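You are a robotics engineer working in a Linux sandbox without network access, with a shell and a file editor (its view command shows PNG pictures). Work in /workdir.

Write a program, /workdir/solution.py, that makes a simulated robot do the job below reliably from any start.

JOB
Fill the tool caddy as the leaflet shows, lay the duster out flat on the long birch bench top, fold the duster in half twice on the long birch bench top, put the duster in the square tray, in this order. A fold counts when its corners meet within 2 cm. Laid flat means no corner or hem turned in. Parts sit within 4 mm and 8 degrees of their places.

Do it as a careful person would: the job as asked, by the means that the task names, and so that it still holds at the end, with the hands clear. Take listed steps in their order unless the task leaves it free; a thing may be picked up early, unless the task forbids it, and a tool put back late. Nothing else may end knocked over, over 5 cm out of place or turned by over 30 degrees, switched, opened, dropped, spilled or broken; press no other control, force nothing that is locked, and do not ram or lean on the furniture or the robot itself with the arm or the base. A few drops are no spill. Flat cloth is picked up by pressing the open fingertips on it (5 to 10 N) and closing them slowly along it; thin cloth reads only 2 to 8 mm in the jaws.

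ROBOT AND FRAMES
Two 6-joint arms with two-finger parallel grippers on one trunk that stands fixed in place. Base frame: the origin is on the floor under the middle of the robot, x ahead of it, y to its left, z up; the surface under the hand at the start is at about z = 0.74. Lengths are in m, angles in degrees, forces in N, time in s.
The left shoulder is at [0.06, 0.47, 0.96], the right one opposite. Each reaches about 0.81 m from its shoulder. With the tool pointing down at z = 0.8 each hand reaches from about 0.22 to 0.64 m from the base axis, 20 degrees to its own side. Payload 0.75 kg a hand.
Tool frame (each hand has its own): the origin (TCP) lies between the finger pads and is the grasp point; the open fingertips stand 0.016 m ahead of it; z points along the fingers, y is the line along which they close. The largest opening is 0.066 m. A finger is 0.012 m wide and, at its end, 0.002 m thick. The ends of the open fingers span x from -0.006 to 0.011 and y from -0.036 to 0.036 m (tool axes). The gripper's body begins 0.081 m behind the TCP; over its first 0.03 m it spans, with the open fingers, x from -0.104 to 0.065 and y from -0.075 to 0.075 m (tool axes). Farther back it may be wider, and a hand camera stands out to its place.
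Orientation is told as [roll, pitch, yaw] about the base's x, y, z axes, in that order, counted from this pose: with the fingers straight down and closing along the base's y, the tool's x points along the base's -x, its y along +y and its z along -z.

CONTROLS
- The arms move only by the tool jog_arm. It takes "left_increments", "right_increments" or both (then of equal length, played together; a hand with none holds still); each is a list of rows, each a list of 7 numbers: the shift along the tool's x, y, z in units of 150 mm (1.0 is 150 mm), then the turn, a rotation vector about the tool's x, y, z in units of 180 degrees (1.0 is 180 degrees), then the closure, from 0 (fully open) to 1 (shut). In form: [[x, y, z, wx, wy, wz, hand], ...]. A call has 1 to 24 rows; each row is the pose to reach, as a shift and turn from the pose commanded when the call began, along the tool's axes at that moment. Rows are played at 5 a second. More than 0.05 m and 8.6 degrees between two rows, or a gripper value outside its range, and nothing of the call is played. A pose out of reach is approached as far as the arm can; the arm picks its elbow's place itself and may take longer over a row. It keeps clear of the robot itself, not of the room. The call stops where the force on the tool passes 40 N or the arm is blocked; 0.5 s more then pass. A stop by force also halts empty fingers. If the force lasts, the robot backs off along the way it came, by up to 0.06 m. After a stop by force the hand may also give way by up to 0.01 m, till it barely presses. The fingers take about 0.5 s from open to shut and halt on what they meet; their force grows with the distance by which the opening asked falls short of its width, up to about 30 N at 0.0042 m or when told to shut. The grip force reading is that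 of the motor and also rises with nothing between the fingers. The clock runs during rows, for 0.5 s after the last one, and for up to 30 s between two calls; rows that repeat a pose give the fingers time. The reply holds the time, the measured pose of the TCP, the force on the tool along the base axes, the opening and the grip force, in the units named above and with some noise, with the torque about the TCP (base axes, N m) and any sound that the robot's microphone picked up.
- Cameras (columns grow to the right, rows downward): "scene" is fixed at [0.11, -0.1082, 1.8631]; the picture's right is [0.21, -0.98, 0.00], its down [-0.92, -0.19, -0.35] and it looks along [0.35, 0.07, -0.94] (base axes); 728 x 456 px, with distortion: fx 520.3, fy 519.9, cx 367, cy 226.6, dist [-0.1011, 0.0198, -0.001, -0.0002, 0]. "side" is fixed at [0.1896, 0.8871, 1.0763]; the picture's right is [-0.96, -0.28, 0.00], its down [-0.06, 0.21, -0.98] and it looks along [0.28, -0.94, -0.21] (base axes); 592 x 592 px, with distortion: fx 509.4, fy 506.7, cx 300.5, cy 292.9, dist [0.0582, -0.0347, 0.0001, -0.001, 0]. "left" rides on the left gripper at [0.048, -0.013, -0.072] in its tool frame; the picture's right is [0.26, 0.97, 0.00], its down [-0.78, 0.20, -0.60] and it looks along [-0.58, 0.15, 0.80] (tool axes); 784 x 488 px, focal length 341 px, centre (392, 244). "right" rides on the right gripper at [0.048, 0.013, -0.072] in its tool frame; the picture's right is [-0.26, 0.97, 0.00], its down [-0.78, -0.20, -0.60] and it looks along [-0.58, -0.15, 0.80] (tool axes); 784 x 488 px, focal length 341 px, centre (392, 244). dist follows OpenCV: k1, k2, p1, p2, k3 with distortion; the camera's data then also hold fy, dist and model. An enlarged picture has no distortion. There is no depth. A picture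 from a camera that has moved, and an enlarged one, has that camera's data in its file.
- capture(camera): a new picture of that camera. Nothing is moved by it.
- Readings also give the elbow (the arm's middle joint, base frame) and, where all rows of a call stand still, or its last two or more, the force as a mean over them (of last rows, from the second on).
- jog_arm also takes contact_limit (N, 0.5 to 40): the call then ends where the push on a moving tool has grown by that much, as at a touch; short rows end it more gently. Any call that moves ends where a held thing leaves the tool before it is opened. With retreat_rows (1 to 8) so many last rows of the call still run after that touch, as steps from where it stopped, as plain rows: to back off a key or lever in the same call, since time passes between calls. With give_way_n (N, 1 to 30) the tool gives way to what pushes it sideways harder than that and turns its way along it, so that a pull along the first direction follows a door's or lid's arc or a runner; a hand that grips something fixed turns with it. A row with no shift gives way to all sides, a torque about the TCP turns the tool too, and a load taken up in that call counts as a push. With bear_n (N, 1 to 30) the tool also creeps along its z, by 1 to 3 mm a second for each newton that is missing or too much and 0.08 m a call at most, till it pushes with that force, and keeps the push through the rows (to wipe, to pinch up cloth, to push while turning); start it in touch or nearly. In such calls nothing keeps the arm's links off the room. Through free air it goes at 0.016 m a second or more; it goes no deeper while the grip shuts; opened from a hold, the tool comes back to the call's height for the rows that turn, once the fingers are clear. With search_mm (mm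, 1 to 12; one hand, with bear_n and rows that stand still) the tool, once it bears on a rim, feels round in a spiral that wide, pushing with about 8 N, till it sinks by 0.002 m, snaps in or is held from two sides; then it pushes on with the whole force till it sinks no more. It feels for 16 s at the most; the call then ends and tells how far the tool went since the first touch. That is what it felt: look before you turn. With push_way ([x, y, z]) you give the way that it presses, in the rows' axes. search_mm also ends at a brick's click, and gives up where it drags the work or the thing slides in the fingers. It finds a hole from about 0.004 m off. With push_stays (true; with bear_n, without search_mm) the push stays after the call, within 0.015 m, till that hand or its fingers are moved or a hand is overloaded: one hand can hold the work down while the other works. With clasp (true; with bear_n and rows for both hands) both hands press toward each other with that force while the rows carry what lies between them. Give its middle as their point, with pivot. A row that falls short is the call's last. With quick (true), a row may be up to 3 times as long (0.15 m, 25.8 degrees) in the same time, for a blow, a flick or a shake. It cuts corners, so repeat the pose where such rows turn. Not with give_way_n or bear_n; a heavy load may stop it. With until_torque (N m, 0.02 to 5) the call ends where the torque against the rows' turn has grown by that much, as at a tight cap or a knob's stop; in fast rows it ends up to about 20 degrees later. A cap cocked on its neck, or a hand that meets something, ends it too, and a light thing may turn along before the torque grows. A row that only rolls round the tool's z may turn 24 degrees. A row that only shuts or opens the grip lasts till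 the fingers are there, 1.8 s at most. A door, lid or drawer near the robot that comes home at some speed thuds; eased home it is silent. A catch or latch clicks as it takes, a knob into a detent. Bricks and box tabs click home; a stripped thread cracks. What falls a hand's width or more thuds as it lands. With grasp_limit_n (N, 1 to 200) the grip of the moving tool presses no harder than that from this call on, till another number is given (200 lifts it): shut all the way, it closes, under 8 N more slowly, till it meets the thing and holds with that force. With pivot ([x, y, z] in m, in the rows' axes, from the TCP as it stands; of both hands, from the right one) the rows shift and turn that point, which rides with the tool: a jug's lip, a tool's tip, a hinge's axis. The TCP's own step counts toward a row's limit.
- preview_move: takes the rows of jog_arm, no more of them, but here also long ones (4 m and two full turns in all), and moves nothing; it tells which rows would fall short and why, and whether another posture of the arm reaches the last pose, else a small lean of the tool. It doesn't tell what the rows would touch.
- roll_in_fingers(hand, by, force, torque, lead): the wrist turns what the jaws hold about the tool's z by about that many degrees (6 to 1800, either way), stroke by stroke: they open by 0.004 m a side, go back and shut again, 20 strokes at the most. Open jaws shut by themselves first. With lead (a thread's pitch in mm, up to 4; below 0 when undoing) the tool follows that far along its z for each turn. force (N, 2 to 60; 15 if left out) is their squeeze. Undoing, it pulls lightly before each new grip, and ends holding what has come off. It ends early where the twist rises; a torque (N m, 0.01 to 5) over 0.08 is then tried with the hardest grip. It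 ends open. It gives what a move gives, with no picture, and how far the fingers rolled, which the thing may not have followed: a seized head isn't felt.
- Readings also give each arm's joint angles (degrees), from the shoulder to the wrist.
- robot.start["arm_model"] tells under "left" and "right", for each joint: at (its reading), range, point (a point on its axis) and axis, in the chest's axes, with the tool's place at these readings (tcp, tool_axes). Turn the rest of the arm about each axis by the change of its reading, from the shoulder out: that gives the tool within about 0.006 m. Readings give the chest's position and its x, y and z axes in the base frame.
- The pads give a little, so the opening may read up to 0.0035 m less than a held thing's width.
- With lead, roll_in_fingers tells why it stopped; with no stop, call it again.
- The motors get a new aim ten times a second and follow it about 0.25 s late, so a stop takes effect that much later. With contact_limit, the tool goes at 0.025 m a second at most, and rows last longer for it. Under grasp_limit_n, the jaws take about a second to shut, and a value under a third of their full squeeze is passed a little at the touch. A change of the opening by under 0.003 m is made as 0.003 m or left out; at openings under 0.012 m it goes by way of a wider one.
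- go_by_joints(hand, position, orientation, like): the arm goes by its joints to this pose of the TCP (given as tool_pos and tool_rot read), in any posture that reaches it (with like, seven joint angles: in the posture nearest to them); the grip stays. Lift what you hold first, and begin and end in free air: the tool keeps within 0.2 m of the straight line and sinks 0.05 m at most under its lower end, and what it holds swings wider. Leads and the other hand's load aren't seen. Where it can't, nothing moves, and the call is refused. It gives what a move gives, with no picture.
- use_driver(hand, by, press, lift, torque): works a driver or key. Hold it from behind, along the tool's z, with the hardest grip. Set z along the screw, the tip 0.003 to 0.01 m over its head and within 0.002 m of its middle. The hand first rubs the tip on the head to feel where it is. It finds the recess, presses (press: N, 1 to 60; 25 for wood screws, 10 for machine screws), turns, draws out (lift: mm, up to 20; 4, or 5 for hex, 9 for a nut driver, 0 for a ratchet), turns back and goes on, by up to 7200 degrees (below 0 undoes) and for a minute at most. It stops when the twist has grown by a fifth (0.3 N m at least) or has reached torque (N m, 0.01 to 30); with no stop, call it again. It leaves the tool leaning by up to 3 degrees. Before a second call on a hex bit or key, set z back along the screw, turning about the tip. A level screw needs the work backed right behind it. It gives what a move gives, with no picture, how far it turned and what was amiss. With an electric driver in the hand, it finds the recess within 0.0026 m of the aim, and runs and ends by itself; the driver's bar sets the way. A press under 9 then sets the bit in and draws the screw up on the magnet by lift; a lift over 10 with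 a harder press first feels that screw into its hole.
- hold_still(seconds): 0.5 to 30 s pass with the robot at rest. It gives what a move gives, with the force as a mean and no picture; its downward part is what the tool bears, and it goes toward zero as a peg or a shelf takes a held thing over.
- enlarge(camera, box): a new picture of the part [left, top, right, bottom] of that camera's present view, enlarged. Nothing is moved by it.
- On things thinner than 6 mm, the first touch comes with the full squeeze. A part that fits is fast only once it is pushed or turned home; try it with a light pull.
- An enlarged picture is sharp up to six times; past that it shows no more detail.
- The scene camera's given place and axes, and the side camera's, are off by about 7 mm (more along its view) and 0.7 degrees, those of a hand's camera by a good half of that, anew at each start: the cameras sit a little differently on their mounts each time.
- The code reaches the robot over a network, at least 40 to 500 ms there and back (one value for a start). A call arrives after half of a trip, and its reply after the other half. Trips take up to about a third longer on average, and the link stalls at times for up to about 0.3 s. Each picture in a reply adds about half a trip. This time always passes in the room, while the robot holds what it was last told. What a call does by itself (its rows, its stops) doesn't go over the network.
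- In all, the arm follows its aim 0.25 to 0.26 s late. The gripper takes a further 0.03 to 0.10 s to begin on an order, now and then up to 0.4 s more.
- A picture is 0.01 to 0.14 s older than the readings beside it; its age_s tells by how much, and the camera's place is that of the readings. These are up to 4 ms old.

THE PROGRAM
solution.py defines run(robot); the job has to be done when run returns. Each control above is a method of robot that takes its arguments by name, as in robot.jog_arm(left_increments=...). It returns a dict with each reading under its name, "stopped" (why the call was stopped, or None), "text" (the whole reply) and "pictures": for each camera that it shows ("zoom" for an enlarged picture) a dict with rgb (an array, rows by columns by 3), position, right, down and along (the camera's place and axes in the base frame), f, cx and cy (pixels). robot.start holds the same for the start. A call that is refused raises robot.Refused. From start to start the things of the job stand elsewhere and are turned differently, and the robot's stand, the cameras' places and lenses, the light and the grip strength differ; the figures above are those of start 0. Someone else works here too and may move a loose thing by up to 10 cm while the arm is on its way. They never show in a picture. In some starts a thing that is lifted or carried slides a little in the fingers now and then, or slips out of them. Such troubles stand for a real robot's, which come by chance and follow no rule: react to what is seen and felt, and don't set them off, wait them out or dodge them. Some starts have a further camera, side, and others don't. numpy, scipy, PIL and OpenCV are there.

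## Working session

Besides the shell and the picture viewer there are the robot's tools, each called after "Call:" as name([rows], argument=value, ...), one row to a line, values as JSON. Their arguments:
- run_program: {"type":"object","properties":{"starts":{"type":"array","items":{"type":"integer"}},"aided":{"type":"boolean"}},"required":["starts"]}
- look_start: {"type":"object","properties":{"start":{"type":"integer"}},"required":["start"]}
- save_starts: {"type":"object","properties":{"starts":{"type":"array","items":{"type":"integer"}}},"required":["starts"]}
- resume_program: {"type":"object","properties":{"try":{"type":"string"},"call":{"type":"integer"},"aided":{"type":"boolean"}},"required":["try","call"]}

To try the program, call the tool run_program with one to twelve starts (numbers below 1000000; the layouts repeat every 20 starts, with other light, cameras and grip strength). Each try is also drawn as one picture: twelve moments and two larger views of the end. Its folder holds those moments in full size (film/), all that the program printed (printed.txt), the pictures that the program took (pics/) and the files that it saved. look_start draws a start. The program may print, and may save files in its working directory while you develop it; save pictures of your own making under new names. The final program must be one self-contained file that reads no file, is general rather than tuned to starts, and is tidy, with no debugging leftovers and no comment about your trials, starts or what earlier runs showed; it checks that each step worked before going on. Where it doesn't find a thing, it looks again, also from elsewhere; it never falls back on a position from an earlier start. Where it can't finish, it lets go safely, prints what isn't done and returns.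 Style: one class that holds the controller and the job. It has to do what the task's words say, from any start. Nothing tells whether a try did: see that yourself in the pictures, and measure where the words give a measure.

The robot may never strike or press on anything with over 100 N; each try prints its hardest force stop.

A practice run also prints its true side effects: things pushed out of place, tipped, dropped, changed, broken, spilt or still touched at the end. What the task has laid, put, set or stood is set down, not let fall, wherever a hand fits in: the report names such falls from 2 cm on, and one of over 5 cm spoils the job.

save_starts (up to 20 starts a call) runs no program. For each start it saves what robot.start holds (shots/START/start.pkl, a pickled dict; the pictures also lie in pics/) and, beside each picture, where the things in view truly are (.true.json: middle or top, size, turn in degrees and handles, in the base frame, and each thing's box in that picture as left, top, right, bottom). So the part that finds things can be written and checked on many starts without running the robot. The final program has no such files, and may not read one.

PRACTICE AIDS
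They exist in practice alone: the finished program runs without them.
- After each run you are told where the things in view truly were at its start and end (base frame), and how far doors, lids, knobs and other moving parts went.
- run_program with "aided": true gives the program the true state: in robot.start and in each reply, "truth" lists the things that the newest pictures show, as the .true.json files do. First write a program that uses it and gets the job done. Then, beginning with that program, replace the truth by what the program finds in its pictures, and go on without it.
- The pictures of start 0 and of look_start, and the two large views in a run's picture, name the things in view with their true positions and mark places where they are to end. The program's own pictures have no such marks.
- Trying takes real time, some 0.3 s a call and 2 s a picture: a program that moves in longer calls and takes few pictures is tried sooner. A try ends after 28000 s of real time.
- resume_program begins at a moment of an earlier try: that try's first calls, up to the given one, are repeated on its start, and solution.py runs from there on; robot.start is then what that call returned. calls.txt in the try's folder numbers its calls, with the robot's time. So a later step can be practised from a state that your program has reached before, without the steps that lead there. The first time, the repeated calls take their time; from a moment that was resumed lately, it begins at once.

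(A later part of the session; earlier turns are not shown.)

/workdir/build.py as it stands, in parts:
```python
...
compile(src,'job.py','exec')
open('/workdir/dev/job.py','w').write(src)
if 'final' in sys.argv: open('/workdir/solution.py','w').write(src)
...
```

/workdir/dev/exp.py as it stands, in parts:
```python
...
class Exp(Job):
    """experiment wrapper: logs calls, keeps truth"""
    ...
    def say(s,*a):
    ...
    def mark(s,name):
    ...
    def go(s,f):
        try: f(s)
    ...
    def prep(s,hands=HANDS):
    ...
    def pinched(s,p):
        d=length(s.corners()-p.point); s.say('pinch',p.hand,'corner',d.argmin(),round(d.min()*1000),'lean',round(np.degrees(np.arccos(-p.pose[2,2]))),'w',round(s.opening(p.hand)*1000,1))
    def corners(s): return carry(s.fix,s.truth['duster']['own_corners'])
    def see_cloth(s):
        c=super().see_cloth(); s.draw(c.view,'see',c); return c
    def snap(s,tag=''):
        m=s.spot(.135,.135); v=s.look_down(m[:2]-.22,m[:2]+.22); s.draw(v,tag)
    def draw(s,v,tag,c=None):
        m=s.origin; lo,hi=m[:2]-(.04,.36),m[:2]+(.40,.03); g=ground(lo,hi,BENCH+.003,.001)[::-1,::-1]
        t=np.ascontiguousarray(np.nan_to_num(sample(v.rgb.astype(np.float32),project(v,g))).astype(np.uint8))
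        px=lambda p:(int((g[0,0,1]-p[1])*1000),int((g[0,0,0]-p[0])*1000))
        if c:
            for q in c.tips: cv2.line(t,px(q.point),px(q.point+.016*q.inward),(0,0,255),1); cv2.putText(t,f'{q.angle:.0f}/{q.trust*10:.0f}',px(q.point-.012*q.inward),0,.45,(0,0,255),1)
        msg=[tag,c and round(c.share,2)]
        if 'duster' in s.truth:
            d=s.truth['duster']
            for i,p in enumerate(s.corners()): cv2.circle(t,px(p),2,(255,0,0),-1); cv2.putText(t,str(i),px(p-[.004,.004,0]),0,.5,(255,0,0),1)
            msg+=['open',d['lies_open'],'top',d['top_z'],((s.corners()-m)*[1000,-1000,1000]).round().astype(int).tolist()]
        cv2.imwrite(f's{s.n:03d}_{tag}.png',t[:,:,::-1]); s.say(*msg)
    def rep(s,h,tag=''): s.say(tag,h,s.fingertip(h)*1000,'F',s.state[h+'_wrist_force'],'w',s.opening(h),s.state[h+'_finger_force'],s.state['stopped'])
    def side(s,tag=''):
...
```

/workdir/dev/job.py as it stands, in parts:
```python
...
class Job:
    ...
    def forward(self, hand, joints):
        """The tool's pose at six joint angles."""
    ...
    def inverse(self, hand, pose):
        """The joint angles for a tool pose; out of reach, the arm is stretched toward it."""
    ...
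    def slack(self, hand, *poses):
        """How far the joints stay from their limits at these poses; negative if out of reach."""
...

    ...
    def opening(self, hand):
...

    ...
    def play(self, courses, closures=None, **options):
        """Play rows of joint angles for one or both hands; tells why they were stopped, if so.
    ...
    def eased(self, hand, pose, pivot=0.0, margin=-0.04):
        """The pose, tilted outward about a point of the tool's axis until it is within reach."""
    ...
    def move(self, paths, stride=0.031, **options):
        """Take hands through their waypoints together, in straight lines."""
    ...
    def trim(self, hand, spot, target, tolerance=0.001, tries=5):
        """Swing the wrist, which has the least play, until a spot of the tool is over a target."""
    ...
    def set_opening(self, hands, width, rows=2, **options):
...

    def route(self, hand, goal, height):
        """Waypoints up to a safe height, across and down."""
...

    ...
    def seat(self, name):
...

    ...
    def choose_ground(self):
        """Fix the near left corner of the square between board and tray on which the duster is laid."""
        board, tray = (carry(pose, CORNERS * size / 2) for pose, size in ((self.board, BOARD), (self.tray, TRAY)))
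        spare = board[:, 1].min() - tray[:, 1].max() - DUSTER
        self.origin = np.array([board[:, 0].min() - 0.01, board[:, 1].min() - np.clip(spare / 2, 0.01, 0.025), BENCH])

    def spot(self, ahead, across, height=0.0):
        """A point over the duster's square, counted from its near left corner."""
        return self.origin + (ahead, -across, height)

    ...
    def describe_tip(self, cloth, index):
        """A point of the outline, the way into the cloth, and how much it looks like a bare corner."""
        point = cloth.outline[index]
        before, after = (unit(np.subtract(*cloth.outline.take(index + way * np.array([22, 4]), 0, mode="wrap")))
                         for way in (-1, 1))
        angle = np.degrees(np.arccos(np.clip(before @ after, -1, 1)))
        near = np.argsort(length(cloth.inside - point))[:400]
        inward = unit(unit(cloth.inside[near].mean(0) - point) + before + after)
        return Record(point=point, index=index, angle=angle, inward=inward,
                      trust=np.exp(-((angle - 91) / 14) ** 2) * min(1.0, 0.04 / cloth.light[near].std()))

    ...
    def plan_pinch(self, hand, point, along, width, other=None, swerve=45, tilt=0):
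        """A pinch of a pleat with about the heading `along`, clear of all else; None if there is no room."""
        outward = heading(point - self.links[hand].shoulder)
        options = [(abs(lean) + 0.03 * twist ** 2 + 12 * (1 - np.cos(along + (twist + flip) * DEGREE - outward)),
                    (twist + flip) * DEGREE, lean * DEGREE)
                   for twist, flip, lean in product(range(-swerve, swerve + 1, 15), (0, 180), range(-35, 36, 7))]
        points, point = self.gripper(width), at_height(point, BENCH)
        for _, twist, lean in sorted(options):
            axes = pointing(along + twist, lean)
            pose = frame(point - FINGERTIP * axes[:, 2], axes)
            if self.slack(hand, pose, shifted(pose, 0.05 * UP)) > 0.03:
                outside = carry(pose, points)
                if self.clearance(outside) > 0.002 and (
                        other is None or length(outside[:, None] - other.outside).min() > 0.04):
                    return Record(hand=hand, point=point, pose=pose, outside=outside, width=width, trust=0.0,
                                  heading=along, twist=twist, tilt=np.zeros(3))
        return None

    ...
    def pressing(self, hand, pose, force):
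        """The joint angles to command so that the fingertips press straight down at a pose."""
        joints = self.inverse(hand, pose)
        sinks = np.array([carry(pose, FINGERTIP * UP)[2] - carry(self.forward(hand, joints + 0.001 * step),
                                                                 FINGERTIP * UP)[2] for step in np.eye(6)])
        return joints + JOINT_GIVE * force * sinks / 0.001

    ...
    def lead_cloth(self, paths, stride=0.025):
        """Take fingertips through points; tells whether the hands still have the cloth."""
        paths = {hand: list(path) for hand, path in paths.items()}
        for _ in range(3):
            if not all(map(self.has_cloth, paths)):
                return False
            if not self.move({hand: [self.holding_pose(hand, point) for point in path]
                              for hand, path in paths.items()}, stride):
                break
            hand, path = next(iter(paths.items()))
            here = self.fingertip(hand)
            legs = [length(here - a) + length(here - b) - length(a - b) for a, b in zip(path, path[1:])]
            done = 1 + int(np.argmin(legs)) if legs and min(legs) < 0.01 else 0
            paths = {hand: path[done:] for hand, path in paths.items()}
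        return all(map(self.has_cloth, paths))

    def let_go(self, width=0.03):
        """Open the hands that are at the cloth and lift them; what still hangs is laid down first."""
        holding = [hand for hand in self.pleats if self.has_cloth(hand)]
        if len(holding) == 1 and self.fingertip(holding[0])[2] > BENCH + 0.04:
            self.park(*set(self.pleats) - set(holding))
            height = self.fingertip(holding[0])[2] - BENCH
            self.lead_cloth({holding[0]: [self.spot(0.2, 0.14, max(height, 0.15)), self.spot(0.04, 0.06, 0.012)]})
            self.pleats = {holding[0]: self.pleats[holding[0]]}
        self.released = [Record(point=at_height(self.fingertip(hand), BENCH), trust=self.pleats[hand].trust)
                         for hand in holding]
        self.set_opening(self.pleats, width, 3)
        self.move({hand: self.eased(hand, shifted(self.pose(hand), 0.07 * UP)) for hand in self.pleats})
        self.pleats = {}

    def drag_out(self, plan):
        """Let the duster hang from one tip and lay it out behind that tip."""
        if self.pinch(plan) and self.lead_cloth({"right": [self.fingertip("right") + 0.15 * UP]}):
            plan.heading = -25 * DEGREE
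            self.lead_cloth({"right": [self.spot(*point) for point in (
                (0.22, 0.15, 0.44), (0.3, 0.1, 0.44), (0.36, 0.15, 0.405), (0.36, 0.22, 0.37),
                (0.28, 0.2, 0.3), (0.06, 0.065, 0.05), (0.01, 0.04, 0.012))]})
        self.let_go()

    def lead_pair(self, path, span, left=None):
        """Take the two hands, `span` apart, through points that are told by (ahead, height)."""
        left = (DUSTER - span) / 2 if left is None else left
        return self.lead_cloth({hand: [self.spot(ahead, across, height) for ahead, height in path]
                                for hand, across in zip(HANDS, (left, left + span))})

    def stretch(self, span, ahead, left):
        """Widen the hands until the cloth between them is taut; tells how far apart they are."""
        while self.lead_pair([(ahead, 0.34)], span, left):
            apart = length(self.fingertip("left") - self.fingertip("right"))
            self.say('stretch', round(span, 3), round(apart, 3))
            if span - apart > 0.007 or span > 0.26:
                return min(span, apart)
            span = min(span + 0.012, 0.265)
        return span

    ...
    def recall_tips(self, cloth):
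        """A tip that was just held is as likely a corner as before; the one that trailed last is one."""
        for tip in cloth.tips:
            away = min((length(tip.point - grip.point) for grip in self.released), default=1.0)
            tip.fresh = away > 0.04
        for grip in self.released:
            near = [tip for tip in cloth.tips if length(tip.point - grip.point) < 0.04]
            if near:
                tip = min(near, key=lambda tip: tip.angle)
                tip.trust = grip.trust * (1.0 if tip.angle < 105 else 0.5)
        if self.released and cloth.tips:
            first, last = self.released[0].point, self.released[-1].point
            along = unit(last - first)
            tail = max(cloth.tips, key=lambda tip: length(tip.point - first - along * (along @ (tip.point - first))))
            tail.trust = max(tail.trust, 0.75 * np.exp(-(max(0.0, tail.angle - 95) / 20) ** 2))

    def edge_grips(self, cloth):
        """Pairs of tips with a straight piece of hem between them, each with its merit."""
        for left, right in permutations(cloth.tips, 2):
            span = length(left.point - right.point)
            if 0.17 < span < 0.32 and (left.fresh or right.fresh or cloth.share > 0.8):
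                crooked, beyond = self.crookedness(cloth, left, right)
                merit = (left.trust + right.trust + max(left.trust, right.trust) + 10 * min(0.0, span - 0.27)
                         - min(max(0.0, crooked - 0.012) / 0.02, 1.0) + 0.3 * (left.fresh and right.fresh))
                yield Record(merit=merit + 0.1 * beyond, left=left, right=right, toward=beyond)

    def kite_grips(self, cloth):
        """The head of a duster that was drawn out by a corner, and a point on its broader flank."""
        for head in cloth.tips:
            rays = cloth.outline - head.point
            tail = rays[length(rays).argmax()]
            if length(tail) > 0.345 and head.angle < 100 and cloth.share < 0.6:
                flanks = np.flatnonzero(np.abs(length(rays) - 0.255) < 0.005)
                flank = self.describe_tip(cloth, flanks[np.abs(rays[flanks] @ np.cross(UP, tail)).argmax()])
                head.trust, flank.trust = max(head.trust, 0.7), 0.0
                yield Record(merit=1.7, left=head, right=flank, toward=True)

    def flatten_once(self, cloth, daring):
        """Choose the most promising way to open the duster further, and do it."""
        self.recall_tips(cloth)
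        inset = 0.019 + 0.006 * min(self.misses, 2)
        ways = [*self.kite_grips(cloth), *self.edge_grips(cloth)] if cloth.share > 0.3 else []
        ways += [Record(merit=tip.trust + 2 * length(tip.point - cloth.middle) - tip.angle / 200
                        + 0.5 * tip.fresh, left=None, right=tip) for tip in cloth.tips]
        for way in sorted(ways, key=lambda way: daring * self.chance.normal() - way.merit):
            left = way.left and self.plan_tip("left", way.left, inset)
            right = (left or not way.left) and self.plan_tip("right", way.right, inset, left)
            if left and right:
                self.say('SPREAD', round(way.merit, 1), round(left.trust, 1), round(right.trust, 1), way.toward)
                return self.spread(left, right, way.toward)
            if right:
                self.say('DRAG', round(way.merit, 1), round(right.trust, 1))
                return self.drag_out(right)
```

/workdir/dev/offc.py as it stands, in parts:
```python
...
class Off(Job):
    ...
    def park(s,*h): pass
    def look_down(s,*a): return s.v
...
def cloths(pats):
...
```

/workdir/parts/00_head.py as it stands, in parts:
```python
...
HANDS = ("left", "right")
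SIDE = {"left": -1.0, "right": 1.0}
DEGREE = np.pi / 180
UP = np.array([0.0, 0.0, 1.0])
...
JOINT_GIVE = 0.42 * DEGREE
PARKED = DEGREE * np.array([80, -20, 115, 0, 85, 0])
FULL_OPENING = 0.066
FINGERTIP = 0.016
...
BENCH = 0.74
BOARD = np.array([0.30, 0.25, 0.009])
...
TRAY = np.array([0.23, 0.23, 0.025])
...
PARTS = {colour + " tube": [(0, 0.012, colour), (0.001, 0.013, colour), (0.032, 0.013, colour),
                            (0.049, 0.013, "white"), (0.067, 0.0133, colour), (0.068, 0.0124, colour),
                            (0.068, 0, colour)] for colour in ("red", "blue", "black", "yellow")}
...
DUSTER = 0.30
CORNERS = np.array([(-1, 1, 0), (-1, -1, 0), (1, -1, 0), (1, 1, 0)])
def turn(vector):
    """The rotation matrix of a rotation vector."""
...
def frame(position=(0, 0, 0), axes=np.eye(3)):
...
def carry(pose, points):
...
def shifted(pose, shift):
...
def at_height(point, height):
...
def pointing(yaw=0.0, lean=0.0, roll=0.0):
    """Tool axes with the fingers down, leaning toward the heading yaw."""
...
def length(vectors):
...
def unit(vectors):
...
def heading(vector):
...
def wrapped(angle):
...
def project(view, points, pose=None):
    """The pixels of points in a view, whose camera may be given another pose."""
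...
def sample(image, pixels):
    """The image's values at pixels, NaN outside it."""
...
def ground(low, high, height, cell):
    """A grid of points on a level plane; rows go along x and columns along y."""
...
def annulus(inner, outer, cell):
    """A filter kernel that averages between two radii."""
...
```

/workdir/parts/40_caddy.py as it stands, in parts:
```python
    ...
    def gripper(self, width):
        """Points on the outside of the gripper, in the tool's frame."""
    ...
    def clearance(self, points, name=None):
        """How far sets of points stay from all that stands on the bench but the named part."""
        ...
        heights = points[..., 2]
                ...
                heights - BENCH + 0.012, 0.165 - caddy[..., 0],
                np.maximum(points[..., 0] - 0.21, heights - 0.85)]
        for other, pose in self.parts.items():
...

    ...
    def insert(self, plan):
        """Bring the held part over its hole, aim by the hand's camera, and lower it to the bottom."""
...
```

View /workdir/v/a.png

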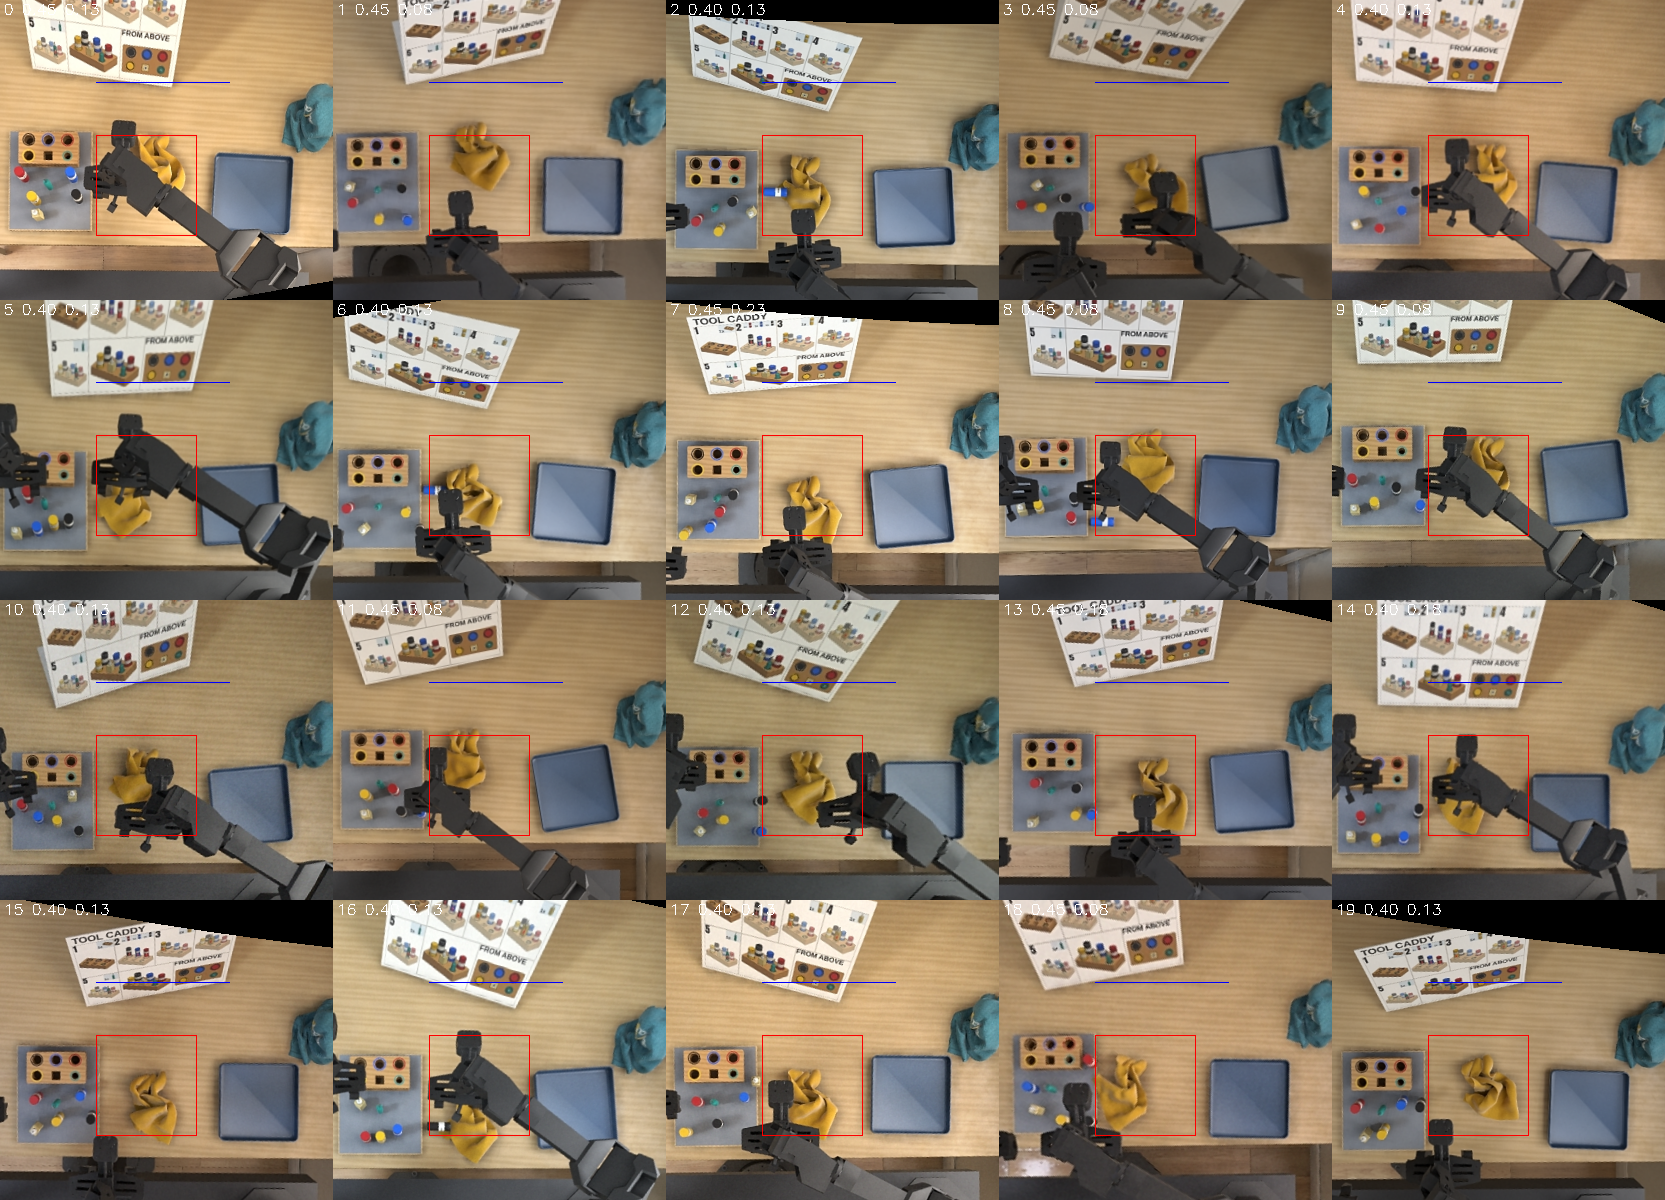

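```bash
cd /workdir && cp -r parts dev/parts_022 && cat > parts/50_cloth_moves.py <<'E'

    # ---- Seeing and handling cloth ----

    def choose_ground(self):
        """Fix the near left corner of the square between board and tray on which the duster is laid."""
        board, tray = (carry(pose, CORNERS * size / 2) for pose, size in ((self.board, BOARD), (self.tray, TRAY)))
        spare = board[:, 1].min() - tray[:, 1].max() - DUSTER
        self.origin = np.array([max(board[:, 0].min() - 0.01, STAND[0] + 0.07),
                                board[:, 1].min() - np.clip(spare / 2, 0.01, 0.025), BENCH])

    def spot(self, ahead, across, height=0.0):
        """A point over the duster's square, counted from its near left corner."""
        return self.origin + (ahead, -across, height)

    def see_cloth(self, middle=None, reach=0.3):
        """The duster's outline as seen from above, with its tips and its corners from the near left on."""
        self.park(*set(HANDS) - set(self.pleats))
        cell = 0.001
        middle = self.spot(0.19, 0.19) if middle is None else middle
        low, high = middle[:2] - reach, middle[:2] + reach
        view = self.look_down(low, high)
        grid = ground(low, high, BENCH + 0.003, cell)
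        colours = np.nan_to_num(sample(view.shades, project(view, grid)))
        blue = colours[..., 1]
        yellow = np.median(blue[(blue < -0.1) & (blue > -0.5)]) - blue
        labels, _ = ndimage.label(ndimage.binary_opening(yellow > 0.17, iterations=2))
        mask = ndimage.binary_fill_holes(labels == np.bincount(labels[(labels > 0) & (yellow > 0.45)]).argmax())
        contour = max(cv2.findContours(np.uint8(mask), cv2.RETR_EXTERNAL, cv2.CHAIN_APPROX_NONE)[0],
                      key=len)[:, 0, ::-1]
        core = ndimage.binary_erosion(mask, iterations=4)
        cloth = Record(view=view, outline=grid[tuple(contour.T)], inside=grid[core], light=colours[core, 2],
                       middle=grid[mask].mean(0), share=mask.sum() * (cell / DUSTER) ** 2)
        cover = cv2.filter2D(np.float32(mask), -1, annulus(0, 0.025, cell))[tuple(contour.T)]
        cover = ndimage.gaussian_filter1d(cover, 2, mode="wrap")
        peaks = (cover == ndimage.minimum_filter1d(cover, 41, mode="wrap")) & (cover < 0.45)
        cloth.tips = [self.describe_tip(cloth, index) for index in np.flatnonzero(peaks)]
        yaw = (cv2.minAreaRect(np.float32(contour))[2] + 45) % 90 - 45
        cloth.corners = cloth.outline[(cloth.outline @ turn(yaw * DEGREE * UP) @ CORNERS.T).argmax(0)]
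        cloth.sides = length(np.roll(cloth.corners, -1, 0) - cloth.corners)
        return cloth

    def describe_tip(self, cloth, index):
        """A point of the outline, the way into the cloth, and how much it looks like a bare corner."""
        point = cloth.outline[index]
        before, after = (unit(np.subtract(*cloth.outline.take(index + way * np.array([22, 4]), 0, mode="wrap")))
                         for way in (-1, 1))
        angle = np.degrees(np.arccos(np.clip(before @ after, -1, 1)))
        near = np.argsort(length(cloth.inside - point))[:400]
        inward = unit(unit(cloth.inside[near].mean(0) - point) + before + after)
        return Record(point=point, index=index, angle=angle, inward=inward,
                      trust=np.exp(-((angle - 91) / 14) ** 2) * min(1.0, 0.04 / cloth.light[near].std()))

    def fingertip(self, hand):
        return carry(self.pose(hand), FINGERTIP * UP)

    def outward(self, hand, point):
        return heading(point - self.links[hand].shoulder)

    def plan_pinch(self, hand, point, along, other=None, width=0.036, either_way=0):
        """A pinch of a pleat with about the heading `along`, clear of all else; None if there is no room."""
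        outward = self.outward(hand, point)
        options = [(abs(lean) + 0.03 * swerve ** 2 + 12 * (1 - np.cos(along + (swerve + flip) * DEGREE - outward))
                    + (0 if either_way else flip / 4), along + (swerve + flip) * DEGREE, lean * DEGREE)
                   for swerve, flip, lean in product(range(-75, 76, 15), (0, 180), range(-35, 36, 7))]
        points, point = self.gripper(width), at_height(point, BENCH)
        for _, yaw, lean in sorted(options):
            axes = pointing(yaw, lean)
            pose = frame(point - FINGERTIP * axes[:, 2], axes)
            if self.slack(hand, pose, shifted(pose, 0.05 * UP)) > 0.03:
                outside = carry(pose, points)
                if self.clearance(outside) > 0.002 and (
                        other is None or length(outside[:, None] - other.outside).min() > 0.04):
                    return Record(hand=hand, point=point, pose=pose, outside=outside, width=width, trust=0.0,
                                  along=along, yaw=outward + wrapped(yaw - outward), tilt=np.zeros(3))
        return None

    def plan_tip(self, hand, tip, along=None, other=None):
        """A pinch just inside a tip; its pleat runs in from the tip unless a heading is given."""
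        depth = min(0.0125 / np.sin(tip.angle * DEGREE / 2 + 0.01), 0.024) + 0.005 * min(self.misses, 2)
        plan = self.plan_pinch(hand, tip.point + depth * tip.inward, heading(tip.inward) if along is None else along,
                               other, either_way=along is None)
        if plan:
            plan.trust = tip.trust
        return plan

    def pressing(self, hand, pose, force):
        """The joint angles to command so that the fingertips press straight down at a pose."""
        joints = self.inverse(hand, pose)
        sinks = np.array([carry(pose, FINGERTIP * UP)[2] - carry(self.forward(hand, joints + 0.001 * step),
                                                                 FINGERTIP * UP)[2] for step in np.eye(6)])
        return joints + JOINT_GIVE * force * sinks / 0.001

    def pinch(self, *plans, force=4):
        """Press the open fingertips on the cloth and close them along it; tells whether all took it."""
        self.pleats = {plan.hand: plan for plan in plans}
        for plan in plans:
            self.closure[plan.hand] = 1 - plan.width / FULL_OPENING
        self.move({plan.hand: self.route(plan.hand, shifted(plan.pose, 0.05 * UP), 0.87) for plan in plans})
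        self.move({plan.hand: shifted(plan.pose, 0.012 * UP) for plan in plans}, stride=0.015)
        lows, courses, closings = {}, {}, {}
        for hand, plan in self.pleats.items():
            self.trim(hand, FINGERTIP * UP, plan.point, 0.0015, 2)
            lows[hand] = shifted(self.pose(hand), UP * (BENCH - self.fingertip(hand)[2]))
            touch, press = self.inverse(hand, lows[hand]), self.pressing(hand, lows[hand], force)
            courses[hand] = [*np.linspace(self.joints(hand), touch, 3)[1:], *np.linspace(touch, press, 4),
                             *[press] * 12]
            closings[hand] = np.r_[[self.closure[hand]] * 8, np.linspace(self.closure[hand], 1, 9), 1]
        if self.play(courses, closings, grasp_limit_n=200):
            self.play({hand: course[-3:] for hand, course in courses.items()})
        self.move({hand: shifted(low, 0.006 * UP) for hand, low in lows.items()}, stride=0.005)
        for plan in plans:
            self.pinched(plan)
        taken = all(map(self.has_cloth, self.pleats))
        self.misses = 0 if taken else self.misses + 1
        return taken

    def has_cloth(self, hand):
        return 0.0008 < self.opening(hand) < 0.016

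    def holding_pose(self, hand, point):
        """The tool pose with the fingertips at a point and the pleat about as wanted."""
        outward, pleat = self.outward(hand, point), self.pleats[hand]
        axes = turn(pleat.tilt) @ pointing(np.clip(pleat.yaw, outward - 2.3, outward + 2.3))
        return self.eased(hand, frame(point - FINGERTIP * axes[:, 2], axes), FINGERTIP, 0.06)

    def lead_cloth(self, paths, stride=0.025):
        """Take fingertips through points; tells whether the hands still have the cloth."""
        paths = {hand: list(path) for hand, path in paths.items()}
        for _ in range(3):
            if not all(map(self.has_cloth, paths)):
                return False
            if not self.move({hand: [self.holding_pose(hand, point) for point in path]
                              for hand, path in paths.items()}, stride):
                break
            hand, path = next(iter(paths.items()))
            here = self.fingertip(hand)
            legs = [length(here - a) + length(here - b) - length(a - b) for a, b in zip(path, path[1:])]
            done = 1 + int(np.argmin(legs)) if legs and min(legs) < 0.01 else 0
            paths = {hand: path[done:] for hand, path in paths.items()}
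        return all(map(self.has_cloth, paths))

    def let_go(self, stroke=(0.0, 0.0, 0.0), width=0.024):
        """Open the hands that are at the cloth and lift them; what still hangs is laid down first."""
        holding = [hand for hand in self.pleats if self.has_cloth(hand)]
        if len(holding) == 1 and self.fingertip(holding[0])[2] > BENCH + 0.045:
            self.park(*set(self.pleats) - set(holding))
            height = self.fingertip(holding[0])[2] - BENCH
            self.lead_cloth({holding[0]: [self.spot(0.2, 0.14, max(height, 0.15)), self.spot(0.04, 0.06, 0.012)]})
            self.pleats = {holding[0]: self.pleats[holding[0]]}
        self.released = [Record(point=at_height(self.fingertip(hand), BENCH), trust=self.pleats[hand].trust)
                         for hand in holding]
        self.set_opening(self.pleats, width, 3)
        self.move({hand: [self.eased(hand, shifted(self.pose(hand), stroke + height * UP)) for height in (0.012, 0.07)]
                   for hand in self.pleats})
        self.pleats = {}

    def drag_out(self, plan):
        """Let the duster hang from one tip and lay it out behind that tip."""
        if self.pinch(plan) and self.lead_cloth({"right": [self.fingertip("right") + 0.15 * UP]}):
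            plan.yaw = wrapped(plan.yaw - plan.along - 50 * DEGREE) + 15 * DEGREE
            self.lead_cloth({"right": [self.spot(*point) for point in (
                (0.25, 0.28, 0.44), (0.43, 0.35, 0.44), (0.43, 0.33, 0.39),
                (0.31, 0.235, 0.3), (0.075, 0.075, 0.06), (0.025, 0.04, 0.012))]}, 0.031)
        self.let_go()

    def lead_pair(self, path, span):
        """Take the two hands, `span` apart, through points that are told by (ahead, height)."""
        return self.lead_cloth({hand: [self.spot(ahead, (DUSTER + SIDE[hand] * span) / 2, height)
                                       for ahead, height in path] for hand in HANDS})

    def stretch(self, span):
        """Widen the hands until the cloth between them is taut; tells how far apart they are."""
        while self.lead_pair([(0.12, 0.34)], span):
            apart = length(self.fingertip("left") - self.fingertip("right"))
            self.say('stretch', round(span, 3), round(apart, 3))
            if span - apart > 0.007 or span > 0.26:
                return min(span, apart)
            span = min(span + 0.014, 0.268)
        return span

    def spread(self, left, right):
        """Hold the duster taut by two tips and lay it down by drawing it toward the robot."""
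        if self.pinch(left, right):
            apart = self.fingertip("right") - self.fingertip("left")
            span = min(length(apart) - 0.01, 0.265)
            middle = (self.fingertip("right") + self.fingertip("left")) / 2
            swing = wrapped(-np.pi / 2 - heading(apart))
            steps = 1 + int(abs(swing) / 0.5)
            for step in range(steps + 1):
                centre = middle + step / steps * (self.spot(0.12, DUSTER / 2) - middle)
                centre[2] = BENCH + 0.14 + 0.2 * step / steps
                half = span / 2 * turn(swing * step / steps * UP) @ unit(at_height(apart, 0))
                for plan in (left, right):
                    plan.yaw += swing / steps * (step > 0)
                self.lead_cloth({hand: [centre + SIDE[hand] * half] for hand in HANDS}, 0.031)
            span = self.stretch(min(span + 0.012, 0.268))
            self.side('hang2')
            far = min(0.36, self.board[0, 3] + 0.22 - self.origin[0])
            self.lead_pair([(far, 0.305), (far - 0.06, 0.265), (0.22, 0.21), (0.05, 0.05), (0.025, 0.012)], span)
        self.let_go()
E
cat > parts/60_flatten.py <<'E'

    # ---- Laying the duster flat ----

    def crookedness(self, cloth, left, right):
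        """How far the nearer part of the outline strays from the line between two tips."""
        across = np.cross(UP, unit(right.point - left.point))
        offsets = np.roll((cloth.outline - left.point) @ across, -left.index)
        arcs = np.split(offsets, [(right.index - left.index) % len(offsets)])
        return min(np.abs(arc).max() for arc in arcs)

    def recall_tips(self, cloth):
        """A tip that was just held is as likely a corner as before; the one that trailed last is one."""
        for tip in cloth.tips:
            away = min((length(tip.point - grip.point) for grip in self.released), default=1.0)
            tip.fresh = away > 0.05
        for grip in self.released:
            near = [tip for tip in cloth.tips if length(tip.point - grip.point) < 0.05]
            if near:
                tip = min(near, key=lambda tip: tip.angle)
                tip.trust = max(grip.trust * (1.0 if tip.angle < 105 else 0.5), tip.trust * (cloth.share > 0.8))
        if self.released and cloth.tips:
            first, last = self.released[0].point, self.released[-1].point
            along = unit(last - first)
            tail = max(cloth.tips, key=lambda tip: length(tip.point - first - along * (along @ (tip.point - first))))
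            tail.trust = max(tail.trust, 0.75 * np.exp(-(max(0.0, tail.angle - 100) / 20) ** 2))

    def edge_grips(self, cloth):
        """Pairs of tips with a straight piece of hem between them, each with its merit."""
        for left, right in permutations(cloth.tips, 2):
            span = length(left.point - right.point)
            if 0.17 < span < 0.32 and (left.fresh or right.fresh or cloth.share > 0.8):
                crooked = self.crookedness(cloth, left, right)
                merit = (1.8 * left.trust + 1.2 * right.trust + 8 * min(0.0, span - 0.27)
                         - min(max(0.0, crooked - 0.012) / 0.03, 1.0))
                yield Record(merit=merit, left=left, right=right)

    def kite_grips(self, cloth):
        """The head of a duster that was drawn out by a corner, and a point on its broader flank."""
        for head in cloth.tips:
            rays = cloth.outline - head.point
            tail = rays[length(rays).argmax()]
            if length(tail) > 0.335 and head.angle < 100 and cloth.share < 0.6:
                flanks = np.flatnonzero(np.abs(length(rays) - 0.27) < 0.005)
                widths = rays[flanks] @ np.cross(UP, unit(tail))
                flank = self.describe_tip(cloth, flanks[np.abs(widths).argmax()])
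                head.trust, flank.trust = max(head.trust, min(0.9, (length(tail) - 0.33) / 0.07)), 0.0
                yield Record(merit=0.3 + 1.3 * head.trust + 12 * min(widths.max(), -widths.min(), 0.035),
                             left=head, right=flank)

    def flatten_once(self, cloth, daring):
        """Choose the most promising way to open the duster further, and do it."""
        self.recall_tips(cloth)
        ways = [*self.kite_grips(cloth), *self.edge_grips(cloth)] if cloth.share > 0.3 else []
        ways += [Record(merit=tip.trust + 2 * length(tip.point - cloth.middle) - tip.angle / 200
                        + 0.4 * tip.fresh, left=None, right=tip) for tip in cloth.tips]
        for way in sorted(ways, key=lambda way: daring * self.chance.normal() - way.merit):
            along = way.left and heading(way.right.point - way.left.point)
            left = way.left and self.plan_tip("left", way.left, along)
            right = (left or not way.left) and self.plan_tip("right", way.right, along, left)
            if left and right:
                self.say('SPREAD', round(way.merit, 1), round(left.trust, 1), round(right.trust, 1))
                return self.spread(left, right)
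            if right:
                self.say('DRAG', round(way.merit, 1), round(right.trust, 1))
                return self.drag_out(right)

    def is_flat(self, cloth):
        diagonals = length(cloth.corners[:2] - cloth.corners[2:])
        return cloth.share > 0.93 and cloth.sides.min() > 0.9 * DUSTER and diagonals.min() > 1.3 * DUSTER
E
cat > parts/70_fold.py <<'E'

    # ---- Folding the duster and putting it away ----

    def fold_away(self, cloth):
        """Take the near corners, draw the far half within reach, and lay them on the far corners."""
        near_left, near_right = cloth.corners[:2]
        along = unit(near_right - near_left)
        onward = np.cross(UP, along)
        left = self.plan_pinch("left", near_left + 0.014 * along + 0.010 * onward, heading(along), width=0.032)
        right = left and self.plan_pinch("right", near_right - 0.014 * along + 0.010 * onward, heading(along), left, 0.032)
        if not right:
            return
        if self.pinch(left, right):
            span = length(left.point - right.point)
            for plan in (left, right):
                plan.yaw += wrapped(-np.pi / 2 - heading(along))
            if self.lead_pair([(0.02, 0.04), (-0.01, 0.1), (-0.01, 0.135)], span):
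                far_right, far_left = self.see_cloth().corners[2:]
                along = unit(far_right - far_left)
                onward = np.cross(UP, along)
                self.lead_cloth({hand: [(far_left + far_right) / 2 + SIDE[hand] * span / 2 * along
                                        - short * onward + height * UP
                                        for short, height in ((0.165, 0.1), (0.115, 0.1), (0.06, 0.062),
                                                              (0.032, 0.02), (0.026, 0.008))]
                                 for hand in HANDS}, 0.015)
                self.rep('left'); self.rep('right'); self.side('fold1')
        self.let_go(0.012 * onward)

    def fold_across(self, cloth):
        """Take the middle of the strip's left end and lay it on the right end."""
        start, end = cloth.corners[[0, 3]].mean(0), cloth.corners[1:3].mean(0)
        onward = unit(end - start)
        plan = self.plan_pinch("right", start + 0.010 * onward, heading(onward) + np.pi / 2, width=0.032, either_way=1)
        if not plan:
            return
        if self.pinch(plan):
            for short, height, tilt in ((0.27, 0.05, 0), (0.21, 0.095, 0), (0.15, 0.11, 10), (0.09, 0.085, 20),
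                                        (0.045, 0.05, 30), (0.026, 0.014, 30)):
                plan.tilt = tilt * DEGREE * np.cross(UP, onward)
                self.lead_cloth({"right": [end - short * onward + height * UP]}, 0.015)
                self.side('fold2')
            self.rep('right')
        self.let_go(0.012 * onward)

    def put_away(self, cloth):
        """Take the folded duster by its open end and draw it into the tray."""
        start, end = cloth.corners[[0, 3]].mean(0), cloth.corners[1:3].mean(0)
        onward = unit(end - start)
        plan = self.plan_pinch("right", end - 0.016 * onward, heading(onward) + np.pi / 2, width=0.04, either_way=1)
        if not plan:
            return
        if self.pinch(plan):
            way = turn(((heading(self.tray[:, 0]) + np.pi / 4) % (np.pi / 2) - np.pi / 4) * UP) @ [0, -1, 0]
            self.lead_cloth({"right": [plan.point - 0.04 * onward + 0.07 * UP, plan.point - 0.05 * onward + 0.17 * UP]}, 0.02)
            self.side('carry')
            plan.yaw += wrapped(heading(way) - heading(onward))
            self.lead_cloth({"right": [at_height(self.tray[:3, 3] + ahead * way, BENCH + height) for ahead, height in (
                (-0.1, 0.17), (-0.07, 0.125), (0.0, 0.08), (0.045, 0.02))]}, 0.02)
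            self.side('tray')
        self.let_go()
E
python - <<'E'
p='/workdir/parts/00_head.py'; t=open(p).read()
t=t.replace("FULL_OPENING = 0.066","STAND = (0.2, 0.85)\nFULL_OPENING = 0.066"); open(p,'w').write(t)
p='/workdir/parts/40_caddy.py'; t=open(p).read()
t=t.replace("np.maximum(points[..., 0] - 0.21, heights - 0.85)","np.maximum(points[..., 0] - STAND[0], heights - STAND[1])"); open(p,'w').write(t)
p='/workdir/dev/exp.py'; t=open(p).read()
t=t.replace("""    def see_cloth(s):
        c=super().see_cloth(); s.draw(c.view,'see',c); return c""","""    def see_cloth(s,*a):
        c=super().see_cloth(*a); s.draw(c.view,'see',c,a and a[0]); return c""")
t=t.replace("def draw(s,v,tag,c=None):\n        m=s.origin; lo,hi=m[:2]-(.04,.36),m[:2]+(.40,.03);","def draw(s,v,tag,c=None,mid=()):\n        m=s.origin; lo,hi=m[:2]-(.04,.36),m[:2]+(.40,.03)\n        if len(mid): lo,hi=mid[:2]-(.22,.195),mid[:2]+(.22,.195)\n       ")
t=t.replace("msg+=['open'","msg+=['open'").replace(".round().astype(int).tolist()]\n        cv2.imwrite",".round().astype(int).tolist()]\n        if c: msg+=['quad',((c.corners-m)[:,:2]*[1000,-1000]).round().astype(int).tolist()]\n        cv2.imwrite")
t=t.replace("'lean',round(np.degrees(np.arccos(-p.pose[2,2])))","'lean',f'{np.degrees(np.arccos(-p.pose[2,2])):.0f}/{np.degrees(wrapped(p.yaw-p.along)):.0f}'")
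open(p,'w').write(t)
E
cat build.py; python build.py
cat > solution.py <<'E'
import sys; sys.path.insert(0,'/workdir/dev')
from exp import *
def main(s):
    s.prep(); s.parts={n:s.seat(n) for n in PARTS}
    for i in range(8):
        c=s.see_cloth(); s.mark(f'it{i}')
        if s.is_flat(c): break
        if i==7: return
        s.flatten_once(c,0.1)
    s.sides=True
    s.say('FOLDA'); s.fold_away(c); c=s.see_cloth(); s.mark('f1')
    s.say('FOLDB'); s.fold_across(c); c=s.see_cloth(); s.mark('f2')
    s.say('PUT'); s.put_away(c); c=s.see_cloth(s.tray[:3,3],.2); s.mark('end')
def run(robot): Exp(robot).go(main)
E
cat > t1.py <<'E'
import sys; sys.path.insert(0,'/workdir/dev')
from offc import *
for s,c in cloths(['022_*']):
    s.released=[]; s.misses=0; s.parts={n:s.seat(n) for n in PARTS}
    def sp(l,r): print('  ',[(int(length(c.true-p.point).argmin()),round(length(c.true-p.point).min()*1000),round(np.degrees(wrapped(p.yaw-p.along)))) for p in (l,r)],end=' ')
    s.spread=sp; s.drag_out=lambda *a:None; s.say=lambda *a:print(c.tag,*a,end='; '); t0=time.time(); s.flatten_once(c,0); print(s.is_flat(c),round(time.time()-t0,1))
E
python t1.py | grep -v DRAG
```

```text
# build.py [final]: joins parts/*.py into dev/job.py (and solution.py with "final")
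import glob,sys
src='\n'.join(open(f).read().rstrip('\n')+'\n' for f in sorted(glob.glob('/workdir/parts/*.py')))
src=src.replace('\n\n\n\n','\n\n\n')
compile(src,'job.py','exec')
open('/workdir/dev/job.py','w').write(src)
if 'final' in sys.argv: open('/workdir/solution.py','w').write(src)
print(len(src.splitlines()),'lines')
1362 lines
022.0.64 SPREAD 1.5 0.6 0.0;    [(0, 32, -15), (3, 76, 0)] False 0.0
022.0.78 SPREAD 1.5 0.6 0.0;    [(0, 30, 0), (3, 45, 0)] False 0.0
022.0.99 SPREAD 1.0 0.2 0.0;    [(0, 29, 0), (1, 20, 0)] False 0.0
022.0.153 SPREAD 1.8 0.8 0.0;    [(0, 27, 0), (1, 70, 0)] False 0.0
022.13.66 SPREAD 1.6 0.7 0.0;    [(2, 44, 0), (1, 23, 0)] False 0.0
022.13.109 SPREAD 1.9 0.8 0.4;    [(2, 19, 0), (1, 21, 0)] False 0.0
022.13.128 SPREAD 2.5 0.8 1.0;    [(3, 5, 30), (0, 18, 0)] False 0.1
022.13.168 SPREAD 2.4 0.7 1.0;    [(2, 9, 0), (1, 18, 0)] False 0.0
022.19.78 SPREAD 1.6 0.7 0.0;    [(2, 24, -150), (3, 19, 0)] False 0.1
022.19.123 SPREAD 1.6 0.7 0.0;    [(0, 25, -150), (3, 21, 0)] False 0.1
022.4.94 SPREAD 0.8 0.1 0.0;    [(2, 23, -150), (1, 26, 0)] False 0.1
022.4.120 SPREAD 2.2 0.9 1.0;    [(3, 42, 0), (0, 19, 0)] False 0.0
022.4.129 SPREAD 2.0 0.8 1.0;    [(3, 42, 0), (0, 19, 0)] False 0.1
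022.7.57 SPREAD 0.9 0.2 0.0;    [(2, 28, 0), (1, 19, 0)] False 0.1
022.7.106 SPREAD 1.5 0.6 0.0;    [(1, 25, 0), (2, 77, 0)] False 0.0
022.7.128 SPREAD 1.2 0.4 0.0;    [(1, 25, 0), (2, 55, -45)] False 0.1
022.9.53 SPREAD 1.7 0.5 1.0;    [(2, 82, -15), (0, 96, 0)] False 0.1
022.9.120 SPREAD 1.7 0.8 0.0;    [(2, 27, -45), (3, 40, 0)] False 0.1
022.9.134 SPREAD 1.8 0.9 0.0;    [(0, 29, -45), (3, 56, 0)] False 0.0
022.9.148 SPREAD 1.6 0.8 0.0;    [(2, 33, -30), (1, 5, 0)] False 0.0
```

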